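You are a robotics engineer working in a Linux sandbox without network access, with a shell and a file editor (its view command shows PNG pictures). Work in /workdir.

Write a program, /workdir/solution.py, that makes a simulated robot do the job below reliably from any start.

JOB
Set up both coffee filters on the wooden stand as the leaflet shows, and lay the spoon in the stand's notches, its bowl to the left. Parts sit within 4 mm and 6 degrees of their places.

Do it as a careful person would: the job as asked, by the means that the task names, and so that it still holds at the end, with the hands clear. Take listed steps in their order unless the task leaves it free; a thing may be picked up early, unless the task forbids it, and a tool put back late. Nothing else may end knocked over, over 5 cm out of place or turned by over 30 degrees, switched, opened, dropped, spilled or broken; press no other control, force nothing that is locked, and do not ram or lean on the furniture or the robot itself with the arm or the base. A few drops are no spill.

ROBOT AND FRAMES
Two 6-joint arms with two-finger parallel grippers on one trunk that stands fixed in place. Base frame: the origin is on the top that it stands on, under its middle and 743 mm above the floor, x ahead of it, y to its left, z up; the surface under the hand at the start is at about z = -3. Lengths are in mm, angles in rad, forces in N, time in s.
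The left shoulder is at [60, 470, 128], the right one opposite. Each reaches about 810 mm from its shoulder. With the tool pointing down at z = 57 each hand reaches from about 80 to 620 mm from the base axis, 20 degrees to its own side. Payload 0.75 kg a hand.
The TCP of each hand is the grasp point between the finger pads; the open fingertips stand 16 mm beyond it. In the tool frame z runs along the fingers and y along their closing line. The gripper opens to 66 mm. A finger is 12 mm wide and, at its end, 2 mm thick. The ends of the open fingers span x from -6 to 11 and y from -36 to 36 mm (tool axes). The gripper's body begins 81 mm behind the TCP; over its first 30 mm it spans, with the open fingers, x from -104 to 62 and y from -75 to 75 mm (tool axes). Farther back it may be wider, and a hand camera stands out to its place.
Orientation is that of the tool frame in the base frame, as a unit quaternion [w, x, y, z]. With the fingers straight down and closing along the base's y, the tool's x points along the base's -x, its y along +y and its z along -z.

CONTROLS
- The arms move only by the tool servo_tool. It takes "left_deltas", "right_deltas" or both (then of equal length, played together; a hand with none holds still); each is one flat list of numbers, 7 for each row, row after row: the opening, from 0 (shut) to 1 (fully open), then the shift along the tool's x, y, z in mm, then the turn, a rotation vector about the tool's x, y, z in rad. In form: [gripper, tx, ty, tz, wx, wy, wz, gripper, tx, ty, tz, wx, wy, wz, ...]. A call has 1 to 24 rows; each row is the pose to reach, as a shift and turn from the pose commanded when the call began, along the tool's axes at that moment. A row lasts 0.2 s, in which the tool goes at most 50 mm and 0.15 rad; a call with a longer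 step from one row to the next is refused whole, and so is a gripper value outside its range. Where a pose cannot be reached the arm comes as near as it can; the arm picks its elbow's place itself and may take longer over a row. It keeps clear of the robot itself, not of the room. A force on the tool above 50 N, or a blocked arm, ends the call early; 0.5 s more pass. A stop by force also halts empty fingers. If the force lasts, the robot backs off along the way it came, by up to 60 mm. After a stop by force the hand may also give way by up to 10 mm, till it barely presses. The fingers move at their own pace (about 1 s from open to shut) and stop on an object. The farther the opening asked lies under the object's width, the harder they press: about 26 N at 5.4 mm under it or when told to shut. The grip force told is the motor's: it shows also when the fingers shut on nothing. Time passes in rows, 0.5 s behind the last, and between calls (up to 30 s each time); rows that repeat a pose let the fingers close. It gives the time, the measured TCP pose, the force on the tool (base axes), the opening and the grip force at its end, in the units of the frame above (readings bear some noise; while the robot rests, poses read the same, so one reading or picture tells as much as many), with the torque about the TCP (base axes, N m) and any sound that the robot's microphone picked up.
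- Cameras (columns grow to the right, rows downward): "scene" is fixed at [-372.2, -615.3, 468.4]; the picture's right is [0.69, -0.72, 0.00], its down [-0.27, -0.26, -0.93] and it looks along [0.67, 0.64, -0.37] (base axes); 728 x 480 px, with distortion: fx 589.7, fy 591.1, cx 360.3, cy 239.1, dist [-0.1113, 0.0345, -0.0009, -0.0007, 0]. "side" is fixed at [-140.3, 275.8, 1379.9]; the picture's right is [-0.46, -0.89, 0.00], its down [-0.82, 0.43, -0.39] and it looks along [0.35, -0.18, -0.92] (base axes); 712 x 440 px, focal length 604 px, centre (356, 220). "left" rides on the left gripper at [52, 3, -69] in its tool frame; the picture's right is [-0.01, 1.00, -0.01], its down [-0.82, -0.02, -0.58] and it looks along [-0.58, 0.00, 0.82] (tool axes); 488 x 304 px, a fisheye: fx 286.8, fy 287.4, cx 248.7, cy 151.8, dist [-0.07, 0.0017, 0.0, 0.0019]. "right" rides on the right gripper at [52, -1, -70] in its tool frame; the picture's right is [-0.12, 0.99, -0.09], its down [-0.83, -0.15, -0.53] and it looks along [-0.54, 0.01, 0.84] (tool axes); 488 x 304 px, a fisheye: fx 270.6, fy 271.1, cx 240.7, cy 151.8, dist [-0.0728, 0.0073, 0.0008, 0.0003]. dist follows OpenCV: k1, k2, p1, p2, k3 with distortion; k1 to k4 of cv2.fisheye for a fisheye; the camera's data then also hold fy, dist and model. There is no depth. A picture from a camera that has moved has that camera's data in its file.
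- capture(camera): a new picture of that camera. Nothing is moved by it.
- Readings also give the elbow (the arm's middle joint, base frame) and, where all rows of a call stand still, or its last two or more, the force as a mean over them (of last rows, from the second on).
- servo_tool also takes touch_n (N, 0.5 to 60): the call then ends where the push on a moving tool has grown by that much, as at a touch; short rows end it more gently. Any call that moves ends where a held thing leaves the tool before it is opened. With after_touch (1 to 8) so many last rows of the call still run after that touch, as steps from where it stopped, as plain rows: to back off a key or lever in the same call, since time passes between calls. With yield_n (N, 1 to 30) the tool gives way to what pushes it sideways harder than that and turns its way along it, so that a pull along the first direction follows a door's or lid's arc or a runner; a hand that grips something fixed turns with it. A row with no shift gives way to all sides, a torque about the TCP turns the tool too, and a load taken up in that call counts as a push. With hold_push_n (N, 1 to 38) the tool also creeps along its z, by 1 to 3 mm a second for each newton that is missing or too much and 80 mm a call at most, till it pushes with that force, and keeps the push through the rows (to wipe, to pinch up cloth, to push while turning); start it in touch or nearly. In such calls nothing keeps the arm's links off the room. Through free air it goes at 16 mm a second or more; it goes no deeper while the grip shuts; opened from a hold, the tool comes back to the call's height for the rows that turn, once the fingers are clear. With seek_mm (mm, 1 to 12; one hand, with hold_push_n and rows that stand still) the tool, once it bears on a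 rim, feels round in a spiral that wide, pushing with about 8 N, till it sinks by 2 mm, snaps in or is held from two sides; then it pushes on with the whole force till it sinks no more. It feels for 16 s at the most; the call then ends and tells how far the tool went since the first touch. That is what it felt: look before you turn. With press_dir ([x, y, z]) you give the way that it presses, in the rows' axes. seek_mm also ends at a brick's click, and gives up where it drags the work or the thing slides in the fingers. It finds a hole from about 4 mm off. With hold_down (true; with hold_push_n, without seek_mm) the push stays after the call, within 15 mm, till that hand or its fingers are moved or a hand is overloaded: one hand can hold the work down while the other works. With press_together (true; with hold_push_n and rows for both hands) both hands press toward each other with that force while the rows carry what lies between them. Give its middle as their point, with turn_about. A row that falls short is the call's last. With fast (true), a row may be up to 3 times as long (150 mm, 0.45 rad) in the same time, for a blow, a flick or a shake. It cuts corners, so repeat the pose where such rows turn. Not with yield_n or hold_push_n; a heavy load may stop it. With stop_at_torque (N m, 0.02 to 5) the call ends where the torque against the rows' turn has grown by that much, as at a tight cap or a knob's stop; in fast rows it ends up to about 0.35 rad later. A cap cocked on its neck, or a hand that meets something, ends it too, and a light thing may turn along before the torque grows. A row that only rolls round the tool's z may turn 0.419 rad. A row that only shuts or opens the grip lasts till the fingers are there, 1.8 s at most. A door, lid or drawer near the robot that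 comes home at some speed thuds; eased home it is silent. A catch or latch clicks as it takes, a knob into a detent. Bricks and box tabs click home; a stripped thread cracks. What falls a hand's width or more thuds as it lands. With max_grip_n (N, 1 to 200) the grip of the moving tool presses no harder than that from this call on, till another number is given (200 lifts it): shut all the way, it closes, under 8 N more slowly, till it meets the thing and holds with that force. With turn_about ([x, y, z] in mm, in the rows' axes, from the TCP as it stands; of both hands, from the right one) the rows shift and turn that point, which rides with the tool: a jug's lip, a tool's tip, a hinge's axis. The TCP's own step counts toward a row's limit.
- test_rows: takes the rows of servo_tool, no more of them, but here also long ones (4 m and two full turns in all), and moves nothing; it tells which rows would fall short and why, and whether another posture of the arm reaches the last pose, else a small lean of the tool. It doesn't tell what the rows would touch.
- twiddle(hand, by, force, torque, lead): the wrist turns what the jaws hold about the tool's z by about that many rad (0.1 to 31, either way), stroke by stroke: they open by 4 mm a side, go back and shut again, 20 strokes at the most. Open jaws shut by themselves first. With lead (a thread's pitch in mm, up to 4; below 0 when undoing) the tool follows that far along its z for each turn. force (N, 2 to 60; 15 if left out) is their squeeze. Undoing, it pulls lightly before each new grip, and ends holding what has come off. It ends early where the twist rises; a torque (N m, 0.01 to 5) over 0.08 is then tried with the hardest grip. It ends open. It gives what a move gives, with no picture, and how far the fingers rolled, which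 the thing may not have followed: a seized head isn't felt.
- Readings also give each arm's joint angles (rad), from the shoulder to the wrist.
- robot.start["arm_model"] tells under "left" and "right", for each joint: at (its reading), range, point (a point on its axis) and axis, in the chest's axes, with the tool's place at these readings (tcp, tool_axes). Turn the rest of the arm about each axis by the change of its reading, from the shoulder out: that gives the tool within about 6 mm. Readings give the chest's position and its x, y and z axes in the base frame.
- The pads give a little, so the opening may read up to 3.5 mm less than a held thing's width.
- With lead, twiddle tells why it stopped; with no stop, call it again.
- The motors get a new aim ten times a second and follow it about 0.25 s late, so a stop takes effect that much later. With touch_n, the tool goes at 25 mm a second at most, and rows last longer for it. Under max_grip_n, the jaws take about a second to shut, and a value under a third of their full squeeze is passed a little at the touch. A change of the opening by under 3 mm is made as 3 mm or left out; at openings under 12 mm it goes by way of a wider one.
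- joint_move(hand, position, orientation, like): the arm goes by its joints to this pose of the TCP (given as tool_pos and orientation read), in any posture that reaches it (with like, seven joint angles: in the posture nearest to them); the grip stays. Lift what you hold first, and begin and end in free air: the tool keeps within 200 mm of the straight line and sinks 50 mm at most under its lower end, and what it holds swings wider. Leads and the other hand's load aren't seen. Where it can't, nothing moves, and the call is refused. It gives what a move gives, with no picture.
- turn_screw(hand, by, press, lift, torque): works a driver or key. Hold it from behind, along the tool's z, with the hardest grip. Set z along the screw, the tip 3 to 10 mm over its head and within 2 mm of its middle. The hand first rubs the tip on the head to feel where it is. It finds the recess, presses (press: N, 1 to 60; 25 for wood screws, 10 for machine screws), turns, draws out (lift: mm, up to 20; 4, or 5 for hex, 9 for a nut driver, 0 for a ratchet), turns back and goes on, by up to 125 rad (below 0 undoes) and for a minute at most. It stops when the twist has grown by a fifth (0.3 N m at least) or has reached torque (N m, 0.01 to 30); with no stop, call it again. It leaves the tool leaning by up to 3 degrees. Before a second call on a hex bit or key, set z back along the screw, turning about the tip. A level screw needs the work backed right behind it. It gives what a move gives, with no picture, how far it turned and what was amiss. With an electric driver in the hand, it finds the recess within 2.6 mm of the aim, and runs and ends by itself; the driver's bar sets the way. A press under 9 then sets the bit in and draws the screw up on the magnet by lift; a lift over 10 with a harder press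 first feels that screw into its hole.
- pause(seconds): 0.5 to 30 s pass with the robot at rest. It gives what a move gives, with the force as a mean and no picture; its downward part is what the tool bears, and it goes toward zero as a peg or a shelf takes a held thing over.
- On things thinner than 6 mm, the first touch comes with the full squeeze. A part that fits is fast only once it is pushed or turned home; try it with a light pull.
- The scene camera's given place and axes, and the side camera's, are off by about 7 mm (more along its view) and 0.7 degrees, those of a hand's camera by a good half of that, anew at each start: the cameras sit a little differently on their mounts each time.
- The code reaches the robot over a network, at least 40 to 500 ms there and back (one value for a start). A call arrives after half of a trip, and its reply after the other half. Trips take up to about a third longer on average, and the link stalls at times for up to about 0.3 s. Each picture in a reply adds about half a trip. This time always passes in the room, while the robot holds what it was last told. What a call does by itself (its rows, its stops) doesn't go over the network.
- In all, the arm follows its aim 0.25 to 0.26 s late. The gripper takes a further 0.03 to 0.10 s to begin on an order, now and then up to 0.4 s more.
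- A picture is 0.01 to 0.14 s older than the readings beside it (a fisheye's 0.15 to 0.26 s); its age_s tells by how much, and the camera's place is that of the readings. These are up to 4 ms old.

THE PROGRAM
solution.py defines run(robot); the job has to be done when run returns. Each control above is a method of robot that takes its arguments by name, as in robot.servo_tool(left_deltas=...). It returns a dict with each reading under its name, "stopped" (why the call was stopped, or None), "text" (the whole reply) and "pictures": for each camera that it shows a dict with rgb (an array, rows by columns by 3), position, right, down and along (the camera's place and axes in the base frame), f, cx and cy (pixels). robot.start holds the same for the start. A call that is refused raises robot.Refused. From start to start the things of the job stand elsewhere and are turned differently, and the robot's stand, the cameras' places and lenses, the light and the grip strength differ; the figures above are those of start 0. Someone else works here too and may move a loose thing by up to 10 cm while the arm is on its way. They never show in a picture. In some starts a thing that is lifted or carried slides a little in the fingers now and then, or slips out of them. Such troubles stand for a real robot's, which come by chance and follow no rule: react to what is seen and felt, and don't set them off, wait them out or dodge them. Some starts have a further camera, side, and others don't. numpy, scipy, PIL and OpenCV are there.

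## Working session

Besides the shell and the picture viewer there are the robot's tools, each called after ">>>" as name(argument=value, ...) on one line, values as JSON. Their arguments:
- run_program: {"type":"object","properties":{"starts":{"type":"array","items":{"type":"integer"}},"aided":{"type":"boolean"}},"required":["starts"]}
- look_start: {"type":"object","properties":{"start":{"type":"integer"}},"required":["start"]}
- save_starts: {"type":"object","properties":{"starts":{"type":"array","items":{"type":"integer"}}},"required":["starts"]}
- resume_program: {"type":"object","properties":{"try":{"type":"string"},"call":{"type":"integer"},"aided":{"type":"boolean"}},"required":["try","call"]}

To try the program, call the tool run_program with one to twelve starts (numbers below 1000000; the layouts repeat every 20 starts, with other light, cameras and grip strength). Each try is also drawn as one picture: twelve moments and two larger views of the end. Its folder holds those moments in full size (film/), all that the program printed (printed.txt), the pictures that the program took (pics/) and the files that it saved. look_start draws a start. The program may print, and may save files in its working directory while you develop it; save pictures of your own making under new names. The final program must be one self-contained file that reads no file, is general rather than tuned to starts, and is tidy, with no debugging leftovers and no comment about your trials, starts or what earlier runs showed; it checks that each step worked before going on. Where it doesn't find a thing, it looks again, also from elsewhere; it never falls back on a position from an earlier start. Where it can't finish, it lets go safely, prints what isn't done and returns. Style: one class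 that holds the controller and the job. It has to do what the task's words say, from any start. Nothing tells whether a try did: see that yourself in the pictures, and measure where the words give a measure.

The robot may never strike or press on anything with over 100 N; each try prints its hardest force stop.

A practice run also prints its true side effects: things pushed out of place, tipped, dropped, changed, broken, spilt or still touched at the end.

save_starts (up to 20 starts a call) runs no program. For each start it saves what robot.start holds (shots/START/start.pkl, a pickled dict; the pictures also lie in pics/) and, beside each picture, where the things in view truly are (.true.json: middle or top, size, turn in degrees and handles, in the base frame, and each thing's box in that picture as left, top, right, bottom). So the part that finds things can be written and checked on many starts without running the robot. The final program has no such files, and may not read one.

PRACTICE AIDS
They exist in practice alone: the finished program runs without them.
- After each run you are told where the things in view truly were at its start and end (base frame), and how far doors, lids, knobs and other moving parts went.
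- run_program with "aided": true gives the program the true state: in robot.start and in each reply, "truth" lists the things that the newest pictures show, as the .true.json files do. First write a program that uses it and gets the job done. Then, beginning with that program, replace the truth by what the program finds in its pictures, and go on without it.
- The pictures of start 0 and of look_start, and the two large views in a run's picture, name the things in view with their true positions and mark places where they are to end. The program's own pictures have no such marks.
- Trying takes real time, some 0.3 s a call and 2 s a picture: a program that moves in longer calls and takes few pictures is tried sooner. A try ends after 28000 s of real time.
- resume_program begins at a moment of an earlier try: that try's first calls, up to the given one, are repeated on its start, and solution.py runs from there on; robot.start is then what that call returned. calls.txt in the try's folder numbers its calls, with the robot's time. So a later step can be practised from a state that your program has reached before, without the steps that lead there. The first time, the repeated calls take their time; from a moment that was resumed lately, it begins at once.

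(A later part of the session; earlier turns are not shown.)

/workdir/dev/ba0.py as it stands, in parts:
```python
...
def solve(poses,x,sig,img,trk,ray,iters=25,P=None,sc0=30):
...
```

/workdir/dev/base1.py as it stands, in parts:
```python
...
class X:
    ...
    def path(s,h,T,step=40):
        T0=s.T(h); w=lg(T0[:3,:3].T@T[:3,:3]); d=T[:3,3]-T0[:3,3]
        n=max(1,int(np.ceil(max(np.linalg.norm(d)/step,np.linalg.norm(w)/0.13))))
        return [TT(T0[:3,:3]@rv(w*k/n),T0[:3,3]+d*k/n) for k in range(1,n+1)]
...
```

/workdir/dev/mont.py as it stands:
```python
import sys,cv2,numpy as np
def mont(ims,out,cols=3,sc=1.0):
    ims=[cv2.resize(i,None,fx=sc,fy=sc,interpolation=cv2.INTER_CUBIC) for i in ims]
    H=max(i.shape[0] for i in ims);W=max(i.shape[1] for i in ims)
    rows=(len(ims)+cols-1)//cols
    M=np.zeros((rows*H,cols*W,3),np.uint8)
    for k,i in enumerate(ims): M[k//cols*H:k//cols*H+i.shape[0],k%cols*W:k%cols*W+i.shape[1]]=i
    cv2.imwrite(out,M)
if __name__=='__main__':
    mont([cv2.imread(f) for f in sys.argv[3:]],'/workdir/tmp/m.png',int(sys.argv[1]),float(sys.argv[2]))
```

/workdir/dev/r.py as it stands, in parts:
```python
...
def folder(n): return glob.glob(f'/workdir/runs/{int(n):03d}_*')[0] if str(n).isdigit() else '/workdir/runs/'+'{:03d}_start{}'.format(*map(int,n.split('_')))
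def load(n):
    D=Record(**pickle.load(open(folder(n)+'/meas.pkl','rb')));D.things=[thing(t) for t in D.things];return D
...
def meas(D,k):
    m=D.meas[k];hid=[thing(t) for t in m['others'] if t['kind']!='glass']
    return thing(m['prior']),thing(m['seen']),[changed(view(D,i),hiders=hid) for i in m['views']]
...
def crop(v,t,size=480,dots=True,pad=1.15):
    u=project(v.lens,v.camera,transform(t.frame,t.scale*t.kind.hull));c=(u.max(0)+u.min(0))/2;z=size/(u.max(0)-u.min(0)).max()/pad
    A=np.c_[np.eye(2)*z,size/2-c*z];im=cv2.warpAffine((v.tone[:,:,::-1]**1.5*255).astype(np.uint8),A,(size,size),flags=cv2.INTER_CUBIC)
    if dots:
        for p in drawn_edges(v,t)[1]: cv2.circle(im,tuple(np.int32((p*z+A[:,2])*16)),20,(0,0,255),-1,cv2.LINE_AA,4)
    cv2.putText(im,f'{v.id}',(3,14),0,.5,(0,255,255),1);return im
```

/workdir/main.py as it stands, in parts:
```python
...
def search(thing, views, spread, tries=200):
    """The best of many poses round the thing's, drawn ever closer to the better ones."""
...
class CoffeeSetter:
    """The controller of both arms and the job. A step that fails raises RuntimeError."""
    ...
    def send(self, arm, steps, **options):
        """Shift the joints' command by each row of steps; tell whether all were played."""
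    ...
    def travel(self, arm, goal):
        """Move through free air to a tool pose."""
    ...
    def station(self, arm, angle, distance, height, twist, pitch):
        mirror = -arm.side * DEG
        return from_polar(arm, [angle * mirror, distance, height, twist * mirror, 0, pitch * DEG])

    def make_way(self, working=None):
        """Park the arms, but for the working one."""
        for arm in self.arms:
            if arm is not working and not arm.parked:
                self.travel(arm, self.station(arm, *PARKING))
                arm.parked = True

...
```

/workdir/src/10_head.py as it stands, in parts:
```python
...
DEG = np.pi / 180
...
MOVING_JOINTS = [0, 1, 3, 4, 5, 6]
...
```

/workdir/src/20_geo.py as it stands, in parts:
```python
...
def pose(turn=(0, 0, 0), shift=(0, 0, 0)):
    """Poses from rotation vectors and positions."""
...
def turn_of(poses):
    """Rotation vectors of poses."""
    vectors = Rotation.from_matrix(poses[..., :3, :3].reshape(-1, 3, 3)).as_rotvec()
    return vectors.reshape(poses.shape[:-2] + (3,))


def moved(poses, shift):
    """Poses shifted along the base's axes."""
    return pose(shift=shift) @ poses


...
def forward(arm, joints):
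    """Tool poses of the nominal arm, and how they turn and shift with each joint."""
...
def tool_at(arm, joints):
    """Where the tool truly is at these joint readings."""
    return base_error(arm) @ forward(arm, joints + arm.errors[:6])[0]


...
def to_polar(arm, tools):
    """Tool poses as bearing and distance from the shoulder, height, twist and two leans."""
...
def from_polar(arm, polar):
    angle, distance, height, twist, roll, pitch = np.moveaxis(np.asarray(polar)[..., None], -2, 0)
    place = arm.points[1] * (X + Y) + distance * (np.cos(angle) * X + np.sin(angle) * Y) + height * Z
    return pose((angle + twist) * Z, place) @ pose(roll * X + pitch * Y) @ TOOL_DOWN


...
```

```bash
cd /workdir && cat > dev/hv.py <<'E'
from r import *
import re
for n in sys.argv[1:]:
    D=load(n);tr={t[0]:t for t in D.trace};L=open(folder(n)+'/log.txt').read().split('\n')
    q=lambda c:np.array(tr[c][4])[MOVING_JOINTS]
    for i,l in enumerate(L):
        if 'PICK' in l: k=l.split()[2][:3]
        if 'heave -' in l:
            c=int(l.split()[0]);arm=next(a for a in D.arms if a.name==tr[c][1]);P=to_polar(arm,tool_at(arm,q(c)))
            pl=next((x for x in L[i:i+7] if 'placed' in x),None)
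            if pl is None: continue
            off=np.array(re.search(r'\[(.*?)\]',pl).group(1).split(),float)@pose(P[0]*Z)[:3,:3]
            print(c,k,tr[c][1][0],f'r{P[1]:.0f} p{P[5]/DEG:.0f}',l.split()[2],(q(c)-q(c-1))[:5]/DEG,(q(c+1)-q(c))[[1,2,4]]/DEG,'off',off)
E
python3 dev/hv.py 23_1 23_15 | sed 's/  */ /g;s/\[ /[/g;s/ \]/]/g;s/-\?0\.\([] ]\)/0\1/g'; python3 - <<'E'
import sys;sys.path.insert(0,'dev')
from r import *
D=load('23_10');tr={t[0]:t for t in D.trace};arm=D.arms[1];q=lambda c:np.array(tr[c][4])[MOVING_JOINTS]
P=to_polar(arm,tool_at(arm,q(1100)));print(P)
for c in range(1090,1106): print(((np.array(tr[c][3])-tr[1090][3])@pose(P[0]*Z)[:3,:3]),(q(c)-q(1090))[:5]/DEG)
E
```

```text
144 gla r r455 p2 -13.9 [0 1. 0.2 0 -0.4] [0 0 0] off [0.6 -0.1 1.]
196 gla l r569 p-13 -14.7 [0.1 1.1 0 -0.2 -0.1] [0 -0.1 0] off [-0.6 0.4 1.]
260 pla r r446 p3 -14.7 [0 1.7 -0.3 0 0.1] [0 0 0.1] off [0.6 -0.4 -0.4]
312 pla l r569 p-14 -13.6 [0 1. 0 -0.2 0.1] [0 0 0] off [-0.4 0.3 1.7]
367 cup r r456 p3 -18.1 [0 1.8 -0.1 -0.1 0] [0 0 0] off [0.6 -1.2 1.3]
416 cup l r569 p-19 -17.6 [-0.1 1.3 0 0 -0.2] [0.1 0 0] off [0 0 1.2]
485 pre r r455 p-15 -19.4 [-0.1 2.1 -0.4 0.3 0.1] [0 0 0.1] off [2.1 0.4 1.5]
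582 pre l r563 p-23 -14.2 [0 0.9 0 0.2 0.1] [0 -0.1 0] off [-2.2 -1.2 0.8]
661 lid r r458 p4 -14.4 [0 1.4 -0.1 0 -0.1] [0 0 0] off [1.6 -0.2 -0.9]
759 lid l r569 p-18 -14.3 [0.1 0.9 0.2 -0.1 -0.4] [0 0 0] off [2.4 -0.3 -0.9]
816 spo r r448 p-0 -14.2 [0.1 1.1 0.2 -0.7 -0.3] [0 0 0] off [0.8 -3.6 -0.1]
153 gla l r558 p-12 -14.1 [0 1.2 -0.2 0.1 0.1] [0 0 0] off [-0.8 -0.7 0.6]
207 gla r r490 p2 -15.1 [0 1.3 0 0 -0.3] [0 0 0] off [0.4 -0.6 0.3]
255 pla r r489 p3 -13.6 [-0.1 0.9 0 0 -0.2] [0 0 0] off [1.3 -0.5 0.5]
318 pla l r558 p-13 -14.7 [0 1.3 -0.3 0 0.1] [0 -0.1 0] off [1.8 -0.4 0.7]
382 cup r r488 p1 -18.6 [0 1.5 0.1 0 -0.2] [0 0 0] off [-0.7 -0.3 1.1]
447 cup l r555 p-20 -18.0 [0.1 1.5 -0.2 -0.1 -0.1] [0 0 0] off [1.1 0.4 0.6]
551 pre r r484 p-16 -19.5 [0 1.7 0.1 -0.1 -0.2] [0 0 0.1] off [0.8 0 0.9]
628 pre l r558 p-19 -17.7 [0 1.2 0.3 -0.2 -0.7] [0 -0.1 0.5] off [2. 0.8 1.2]
681 lid r r488 p-6 -15.5 [0 1.5 0 0.1 -0.5] [0 0 0] off [3.2 -0.3 -0.6]
[  1.1 640.2  37.2   2.9   0.    0.6]
[0. 0. 0.] [0. 0. 0. 0. 0.]
[ 0.3 -0.2  0.1] [ 0.   0.   0.   0.  -0.1]
[ 1.  -0.3  0.5] [ 0.   0.   0.   0.  -0.3]
[1.7 0.  0.9] [ 0.   0.   0.   0.  -0.6]
[2.6 0.1 0.6] [ 0.   0.1  0.  -0.1 -0.9]
[ 3.2  0.3 -0.5] [ 0.   0.1  0.4 -0.3 -1.6]
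[ 2.5  0.  -2.1] [-0.1  0.1  0.8 -0.4 -2. ]
[ 1.1 -0.3 -5. ] [-0.1  0.1  1.2 -0.5 -2.2]
[ 0.9 -0.3 -5.3] [-0.1  0.1  1.3 -0.5 -2.2]
[-0.  -0.8 -6.6] [-0.1  0.1  1.5 -0.5 -2.2]
[-1.1 -0.9 -7.2] [-0.1  0.1  1.5 -0.5 -1.8]
[-2.5 -1.2 -8.1] [-0.1  0.1  1.5 -0.3 -1.4]
[-2.8 -1.3 -7.4] [-0.1  0.1  1.2 -0.2 -0.9]
[-2.8 -1.1 -5.9] [-0.1  0.1  0.9 -0.1 -0.4]
[-1.7 -1.4 -3.6] [-0.1  0.1  0.4  0.   0. ]
[-1.6 -1.2 -2.7] [-0.1  0.1  0.2  0.1  0.2]
```

```bash
cd /workdir
cat > dev/hook6.py <<'E'

import pickle
def run(robot):
    c=CoffeeSetter(robot);log=[];rng=np.random.default_rng(1);pt=np.array([0,0,35.])
    for arm in c.arms:
        d=to_polar(arm,tool_at(arm,arm.joints));d[1:3]=280;c.travel(arm,from_polar(arm,d))
    c.make_way()
    arm=c.arms[int(robot.start['left_tool_pos'][0]>300)]
    for r,z,p in ((565,190,-22),(450,150,0),(625,130,-35),(230,130,0),(500,210,-6)):
      for var in 'AWWV':
        g=c.station(arm,rng.uniform(18,22),r,z,rng.uniform(-30,30),p)
        c.travel(arm,c.station(arm,10,400,rng.choice([170,250]),0,-10));c.travel(arm,moved(g,28*Z));g=moved(g,rng.normal(size=3)*(X+Y));tr=[];n=None
        for k in range(40):
            t=tool_at(arm,arm.joints);e=((g-t)@np.r_[pt,1])[:3];h=-e[2];a=norm(e[:2]);tr.append(e)
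            if n is None and -3<h-10<1.5 and a<.55: n=k
            if n is not None and h<0: break
            J=forward(arm,arm.joints)[1];Lv=J[3:]+np.cross(J[:3].T,t[:3,:3]@pt).T
            lat=.7*e[:2]*min(1,1.5/a);dz=-2.5 if n is not None else -np.clip(h-10,-2.5,2.5)*(not -3<h-10<1.5)
            if n is not None:
                st=np.zeros(6);st[1]=dz/Lv[2,1];lat=lat-Lv[:2]@st
            else:
                st=np.linalg.solve(J,np.r_[0,0,0,lat*(var=='A'),dz]);st[[1,2,4]]/=max(1,abs(J[5,2:]@st[2:])/2.5)
            if var!='A' or n is not None:
                j=[0,4] if var=='V' else [3,4];st[j]+=np.linalg.solve(Lv[:2,j],lat)
            if not c.send(arm,np.tile(st,(2,1))): print('stop')
        log.append((var,r,n,np.array(tr)@pose(to_polar(arm,g)[0]*Z)[:3,:3],norm(turn_of(t@inv(g)))/DEG))
    pickle.dump(log,open('fr.pkl','wb'))
E
./mk dev/hook6.py
```

```text
(no output)
```

>>> run_program(starts=[2,3])

```text
start 2: the program ran to its end; ended at 593 s after 440 calls; force stops 0; side effects: none; picture: runs/024_start2/film.png
truly, at the start (base frame, mm): wooden coffee stand middle [404.0, 35.0, 19.0], turned -99.0 degrees; coffee glass middle [371.0, 246.0, 45.0], turned -41.0 degrees; filter plate middle [495.0, 383.0, 8.0], turned -68.0 degrees; filter cup middle [230.0, 274.0, 33.0], turned 26.0 degrees; coffee press disc middle [177.0, 368.0, 14.0], turned 125.0 degrees; filter lid middle [387.0, 381.0, 15.0], turned -106.0 degrees; coffee glass middle [180.0, -71.0, 35.0], turned 121.0 degrees; filter plate middle [393.0, -342.0, 7.0], turned 141.0 degrees; filter cup middle [295.0, -122.0, 36.0], turned -121.0 degrees; coffee press disc middle [214.0, -340.0, 14.0], turned 163.0 degrees; filter lid middle [166.0, -191.0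, 10.0], turned 9.0 degrees; coffee spoon middle [280.0, 54.0, 25.0], turned 86.0 degrees; spoon rest middle [282.0, 83.0, 16.0], turned 86.0 degrees; white board middle [360.0, 41.0, 1.0], turned -94.0 degrees; coffee set leaflet middle [608.0, 10.0, 129.0], turned -94.0 degrees
truly, at the end (base frame, mm): wooden coffee stand middle [404.0, 35.0, 19.0], turned -99.0 degrees; coffee glass middle [371.0, 246.0, 45.0], turned -41.0 degrees; filter plate middle [495.0, 383.0, 8.0], turned -68.0 degrees; filter cup middle [230.0, 274.0, 33.0], turned 26.0 degrees; coffee press disc middle [177.0, 368.0, 14.0], turned 125.0 degrees; filter lid middle [387.0, 381.0, 15.0], turned -106.0 degrees; coffee glass middle [180.0, -71.0, 35.0], turned 121.0 degrees; filter plate middle [393.0, -342.0, 7.0], turned 141.0 degrees; filter cup middle [295.0, -122.0, 36.0], turned -121.0 degrees; coffee press disc middle [214.0, -340.0, 14.0], turned 163.0 degrees; filter lid middle [166.0, -191.0, 10.0], turned 9.0 degrees; coffee spoon middle [280.0, 54.0, 25.0], turned 86.0 degrees; coffee set leaflet middle [611.0, 18.0, 129.0], turned -93.0 degrees; white board middle [360.0, 41.0, 1.0], turned -94.0 degrees
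truly, parts that move: red gift box left inner wall turns from 90 (shut) to 0 (open) degrees: -0 at the start, -0 to -0 on the way, -0 at the end; red gift box left lid wing turns from 90 (shut) to 0 (open) degrees: 0 at the start, 0 to 0 on the way, 0 at the end; red gift box left wall top turns from 90 (shut) to 0 (open) degrees: -0 at the start, -0 to -0 on the way, -0 at the end; red gift box left back ear turns from 90 (shut) to 0 (open) degrees: 0 at the start, 0 to 0 on the way, 0 at the end

start 3: the program ran to its end; ended at 599 s after 427 calls; force stops 1, the hardest at 52 N; side effects: none; picture: runs/024_start3/film.png
truly, at the start (base frame, mm): wooden coffee stand middle [380.0, -6.0, 13.0], turned -87.0 degrees; coffee glass middle [441.0, 177.0, 38.0], turned 32.0 degrees; filter plate middle [477.0, 298.0, 7.0], turned 113.0 degrees; filter cup middle [367.0, 169.0, 29.0], turned 25.0 degrees; coffee press disc middle [182.0, 331.0, 14.0], turned -86.0 degrees; filter lid middle [192.0, 102.0, 10.0], turned 8.0 degrees; coffee glass middle [206.0, -370.0, 33.0], turned 145.0 degrees; filter plate middle [428.0, -186.0, 10.0], turned 7.0 degrees; filter cup middle [264.0, -146.0, 29.0], turned 36.0 degrees; coffee press disc middle [329.0, -394.0, 7.0], turned -104.0 degrees; filter lid middle [198.0, -269.0, 8.0], turned 6.0 degrees; coffee spoon middle [257.0, -11.0, 19.0], turned 93.0 degrees; spoon rest middle [255.0, 18.0, 10.0], turned 93.0 degrees; white board middle [344.0, -6.0, -5.0], turned -87.0 degrees; coffee set leaflet middle [608.0, 17.0, 123.0], turned -85.0 degrees
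truly, at the end (base frame, mm): wooden coffee stand middle [380.0, -6.0, 13.0], turned -87.0 degrees; coffee glass middle [441.0, 177.0, 38.0], turned 32.0 degrees; filter plate middle [477.0, 298.0, 7.0], turned 113.0 degrees; filter cup middle [367.0, 169.0, 29.0], turned 25.0 degrees; coffee press disc middle [182.0, 331.0, 14.0], turned -86.0 degrees; filter lid middle [192.0, 102.0, 10.0], turned 8.0 degrees; coffee glass middle [206.0, -370.0, 33.0], turned 145.0 degrees; filter plate middle [428.0, -186.0, 10.0], turned 7.0 degrees; filter cup middle [264.0, -146.0, 29.0], turned 36.0 degrees; coffee press disc middle [329.0, -394.0, 7.0], turned -104.0 degrees; filter lid middle [198.0, -269.0, 8.0], turned 6.0 degrees; coffee spoon middle [257.0, -11.0, 19.0], turned 93.0 degrees; coffee set leaflet middle [639.0, 6.0, 123.0], turned -90.0 degrees; light switch rocker middle [704.0, 531.0, 493.0], turned to 7.0 degrees (shut -7.0, open 7.0); white board middle [344.0, -6.0, -5.0], turned -87.0 degrees; spoon rest middle [255.0, 18.0, 10.0], turned 93.0 degrees
truly, parts that move: light switch rocker turns from -7 (shut) to 7 (open) degrees: 7 at the start, 7 to 7 on the way, 7 at the end
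stop
```

```bash
cd /workdir && python3 - <<'E'
import pickle,glob,numpy as np
R={}
for f in sorted(glob.glob('runs/024*/fr.pkl')):
    for var,r,n,tr,tilt in pickle.load(open(f,'rb')):
        a=np.linalg.norm(tr[:,:2],axis=1)
        R.setdefault((var,r),[]).append(f'{a[0]:.1f}:{n}+{len(tr)-1-(n or 0)} {a[n or 0:].max():.1f}/{a[-1]:.1f} t{tilt:.0f}')
for k in sorted(R): print(k,' | '.join(R[k]))
E
```

```text
('A', 230) 4.1:7+4 0.6/0.4 t2 | 2.3:11+4 1.1/0.7 t2
('A', 450) 5.3:None+39 5.3/0.7 t0 | 3.8:9+7 1.2/0.7 t1
('A', 500) 2.4:11+6 1.7/0.6 t2 | 2.7:11+6 1.6/0.5 t2
('A', 565) 2.3:19+8 1.4/1.1 t2 | 2.4:25+9 1.2/0.0 t2
('A', 625) 4.8:15+7 3.6/3.6 t2 | 7.1:None+39 12.1/12.1 t12
('V', 230) 1.1:15+4 0.9/0.6 t1 | 2.7:6+5 0.9/0.1 t2
('V', 450) 4.9:7+8 0.9/0.5 t3 | 2.2:7+8 1.2/0.6 t2
('V', 500) 4.7:9+6 1.5/0.6 t3 | 0.6:14+7 1.2/0.5 t3
('V', 565) 1.7:24+8 1.3/1.0 t2 | 4.0:7+10 1.1/1.1 t2
('V', 625) 3.3:3+10 1.6/0.5 t2 | 5.0:14+7 1.5/0.5 t2
('W', 230) 3.3:18+4 0.7/0.7 t2 | 1.9:8+4 1.3/0.3 t2 | 1.8:9+4 1.4/0.5 t2 | 0.7:6+5 0.9/0.5 t3
('W', 450) 2.2:18+7 0.6/0.2 t2 | 2.2:8+7 1.2/0.1 t1 | 1.6:10+6 1.3/1.3 t2 | 1.2:8+9 1.0/1.0 t2
('W', 500) 4.2:9+9 1.7/0.7 t2 | 0.5:10+8 1.1/0.4 t3 | 3.9:11+9 1.5/0.3 t2 | 2.4:7+8 1.6/0.4 t3
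('W', 565) 0.6:10+7 1.7/1.7 t2 | 1.3:6+9 1.9/0.8 t3 | 2.3:9+7 1.6/1.6 t2 | 1.2:9+6 0.6/0.5 t3
('W', 625) 0.3:6+8 1.0/0.5 t1 | 3.5:4+10 2.1/1.1 t3 | 2.7:19+6 1.4/0.6 t1 | 3.7:4+10 1.7/0.7 t2
```

```bash
cd /workdir && python3 - <<'E'
import pickle,glob,numpy as np
k=0
for f in sorted(glob.glob('runs/024*/fr.pkl')):
    for var,r,n,tr,tilt in pickle.load(open(f,'rb')):
        if var=='W' and r in(500,565) and k<5:
            k+=1
            for ax in range(3): print('rtz'[ax],' '.join(f'{x*10:.0f}' for x in (tr[n-2:,ax] if ax<2 else np.diff(tr[n-3:,2]))))
import sys;sys.path.insert(0,'dev')
from r import *
# do joints move in calls that command nothing (look)?
dq=[]
for n in('23_1','23_15'):
    D=load(n);tr={t[0]:t for t in D.trace}
    for v in D.views:
        c=v['call']-1
        if c-1 in tr and tr[c-1][1]==tr[c][1]: dq.append((np.array(tr[c][4])-tr[c-1][4])[MOVING_JOINTS])
np.set_printoptions(precision=3);dq=np.array(dq)/DEG;print(dq.std(0),np.abs(dq).max(0))
E
```

```text
r -4 2 3 3 15 15 13 6 -11 -14
t 6 -12 -3 -3 -3 -3 -3 -5 -2 10
z 10 14 -2 0 5 0 7 17 27 26
r -13 -7 -5 -4 19 15 7 3 -7 -7 -7 5
t 1 0 -1 -1 -2 -3 -3 -3 -2 0 5 6
z 8 50 51 2 8 -1 40 23 3 28 5 61
r -4 4 -1 15 9 -2 -2 4 5 12 2 -7
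t 1 0 -0 -9 -7 -8 -8 -4 1 2 3 -1
z 19 33 16 10 -0 4 1 1 4 51 8 38
r -7 -1 -2 8 10 4 3 -1 8 6 3
t 11 11 -3 -3 -3 -3 2 3 3 2 2
z 11 34 -0 22 4 -0 11 4 53 1 39
r -3 -3 -5 5 4 7 8 -1 -4 4
t 2 2 2 1 1 -7 -3 -5 -3 15
z 13 16 24 33 4 4 39 -1 18 54
[0.013 0.014 0.022 0.016 0.018 0.014] [0.229 0.229 0.172 0.229 0.115 0.229]
```

```bash
cd /workdir && python3 - <<'E'
import sys;sys.path.insert(0,'dev')
from r import *
ims=[]
for n in('23_1','23_10'):
    D=load(n);print([(t['name'][-5:],t['tilt']) for t in D.end if t['tilt']])
    ks=[k for k,m in enumerate(D.meas) if m['prior']['kind']=='spoon']
    h=[k for k in ks if D.meas[k]['held']];p,s,vs=meas(D,h[-1]);ims.append(crop(vs[-1],s,400,pad=1.1))
    p,s,vs=meas(D,ks[-1]);print(turn_of(inv(p.frame)@s.frame)/DEG);ims+=[crop(v,s,400) for v in vs]
mont(ims,'tmp/m.png',3)
E
./lg 23_10 | awk '/PICK spoon/{p=1} p' | head -17;  ./lg 23_10 108 200 | head -22
```

```text
1395 PICK spoon left [255.5 17.1 17.8] tilt 3 polar [-67.2 504.5 36. -17.3 3.4 6.7]
1399 meas spoon [154] like 1.01 d [-0.2 -0.9 -1.9] tilt 3.4>4.1
1402 meas spoon [154, 155] like 0.99 d [0.2 0.1 1.] tilt 4.1>3.1
1434 creep 32 from [-0.9 0.5 -18.4] to [-0.4 0.5 1.5] j3 67
1441 creep 7 from [-0.4 0.5 -10.3] to [0.4 -0. 0.7] j3 69
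1442 grip 0 -> 8.2 21.2 [0.5 1.2 -2.3]
1445 meas spoon [156] like 0.91 d [0.3 -0.2 0.5] tilt 3.0>4.3
1451 meas spoon [157] like 1.09 d [-1.5 -1.7 2.8] tilt 26.2>26.5
1451 meas stand [157] like 0.74 d [-1. -0.4 0.3] tilt 1.0>1.0
1464 creep 13 from [1.8 1.4 -24.5] to [-0.2 0. 0.2] j3 61
1465 heave -13.8 went [0.3 0.5 -3.3] [-8.1, 15.5, 10.8]
1467 meas spoon [158] like 1.22 d [-0.1 -0.1 0.2] tilt 27.0>27.3
1468 heave 28.0 went [-0.2 -0.6 11.] [8.5, -15.7, -3.5]
1472 meas spoon [159] like 1.09 d [-0.1 -0.2 0.2] tilt 16.1>16.2
1472 meas stand [159] like 0.90 d [-0.4 -1.1 0.4] tilt 1.0>1.0
1478 creep 6 from [0.1 -1.6 -18.3] to [-0.1 -0.4 -0.2] j3 48
1479 heave -14.2 went [-0.7 -0.4 -5.7] [-8.0, 14.6, 8.3]
108 SURVEY stand [408.8 -60.6 5.2] 84 s 0.919 like 0.97 pr1.10 li1.04 cu1.00 sp0.97 pl0.97 cu0.96 li0.96 pl0.9
108 PICK stand right [408.8 -60.6 5.2] tilt 1 polar [45.4 556.8 31.5 -141.3 -0.8 7.1]
113 meas stand [32] like 1.03 d [-0.1 -0.3 -0.3] tilt 0.8>0.5
116 meas stand [32, 33] like 1.06 d [-0.1 -0.1 0.2] tilt 0.5>0.3
122 creep 6 from [0.2 0.2 -15.4] to [-0. 0.1 -0.] j3 61
128 creep 6 from [-0. 0.1 -15.] to [-0.2 -0.4 -1.1] j3 62
129 grip 0 -> 21.8 30.0 [-0. 0.3 -0.]
130 heave 25.0 went [2.1 1.5 17.1] [14.5, 13.9, -4.1]
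132 meas stand [34] like 1.11 d [0.2 -0.1 0.5] tilt 2.2>2.4
138 meas stand [35] like 1.16 d [0. 0.1 -0.1] tilt 0.9>0.8
141 meas stand [36] like 1.16 d [-0. 0. 0.1] tilt 0.8>0.8
149 creep 8 from [1.2 -0.5 -21.3] to [-0.2 -0.1 -0.5] j3 60
150 heave -8.5 went [0.5 0.6 -5.4] [-12.9, -16.3, 5.6]
152 meas stand [37] like 1.16 d [0.2 0. 1.3] tilt 1.1>0.6
154 grip 34 -> 33.8 0.0 [-0.2 0.1 -0.]
155 placed off [1.6 1. 0.4] polar [53.9 524.5 58.2 30.1 0.8 7.5]
162 meas stand [38, 39] like 1.09 d [2.3 1.3 0.2] tilt 0.8>0.1
162 PICK glass right [503.8 -241.5 5.4] tilt 1 polar [27.3 501.4 74.7 2.6 -0.1 -0.5]
165 meas glass [40] like 0.88 d [-0.3 0.2 0.7] tilt 0.6>0.2
168 meas glass [40, 41] like 0.93 d [0.2 0.1 -0.7] tilt 0.2>0.3
175 creep 7 from [-0.7 -0.2 -18.8] to [-0.3 -0.1 -0.4] j3 70
182 creep 7 from [-0.3 -0.1 -17.4] to [0.7 0.2 -0.1] j3 73Traceback (most recent call last):
  File "<stdin>", line 5, in <module>
KeyError: 'tilt'
```

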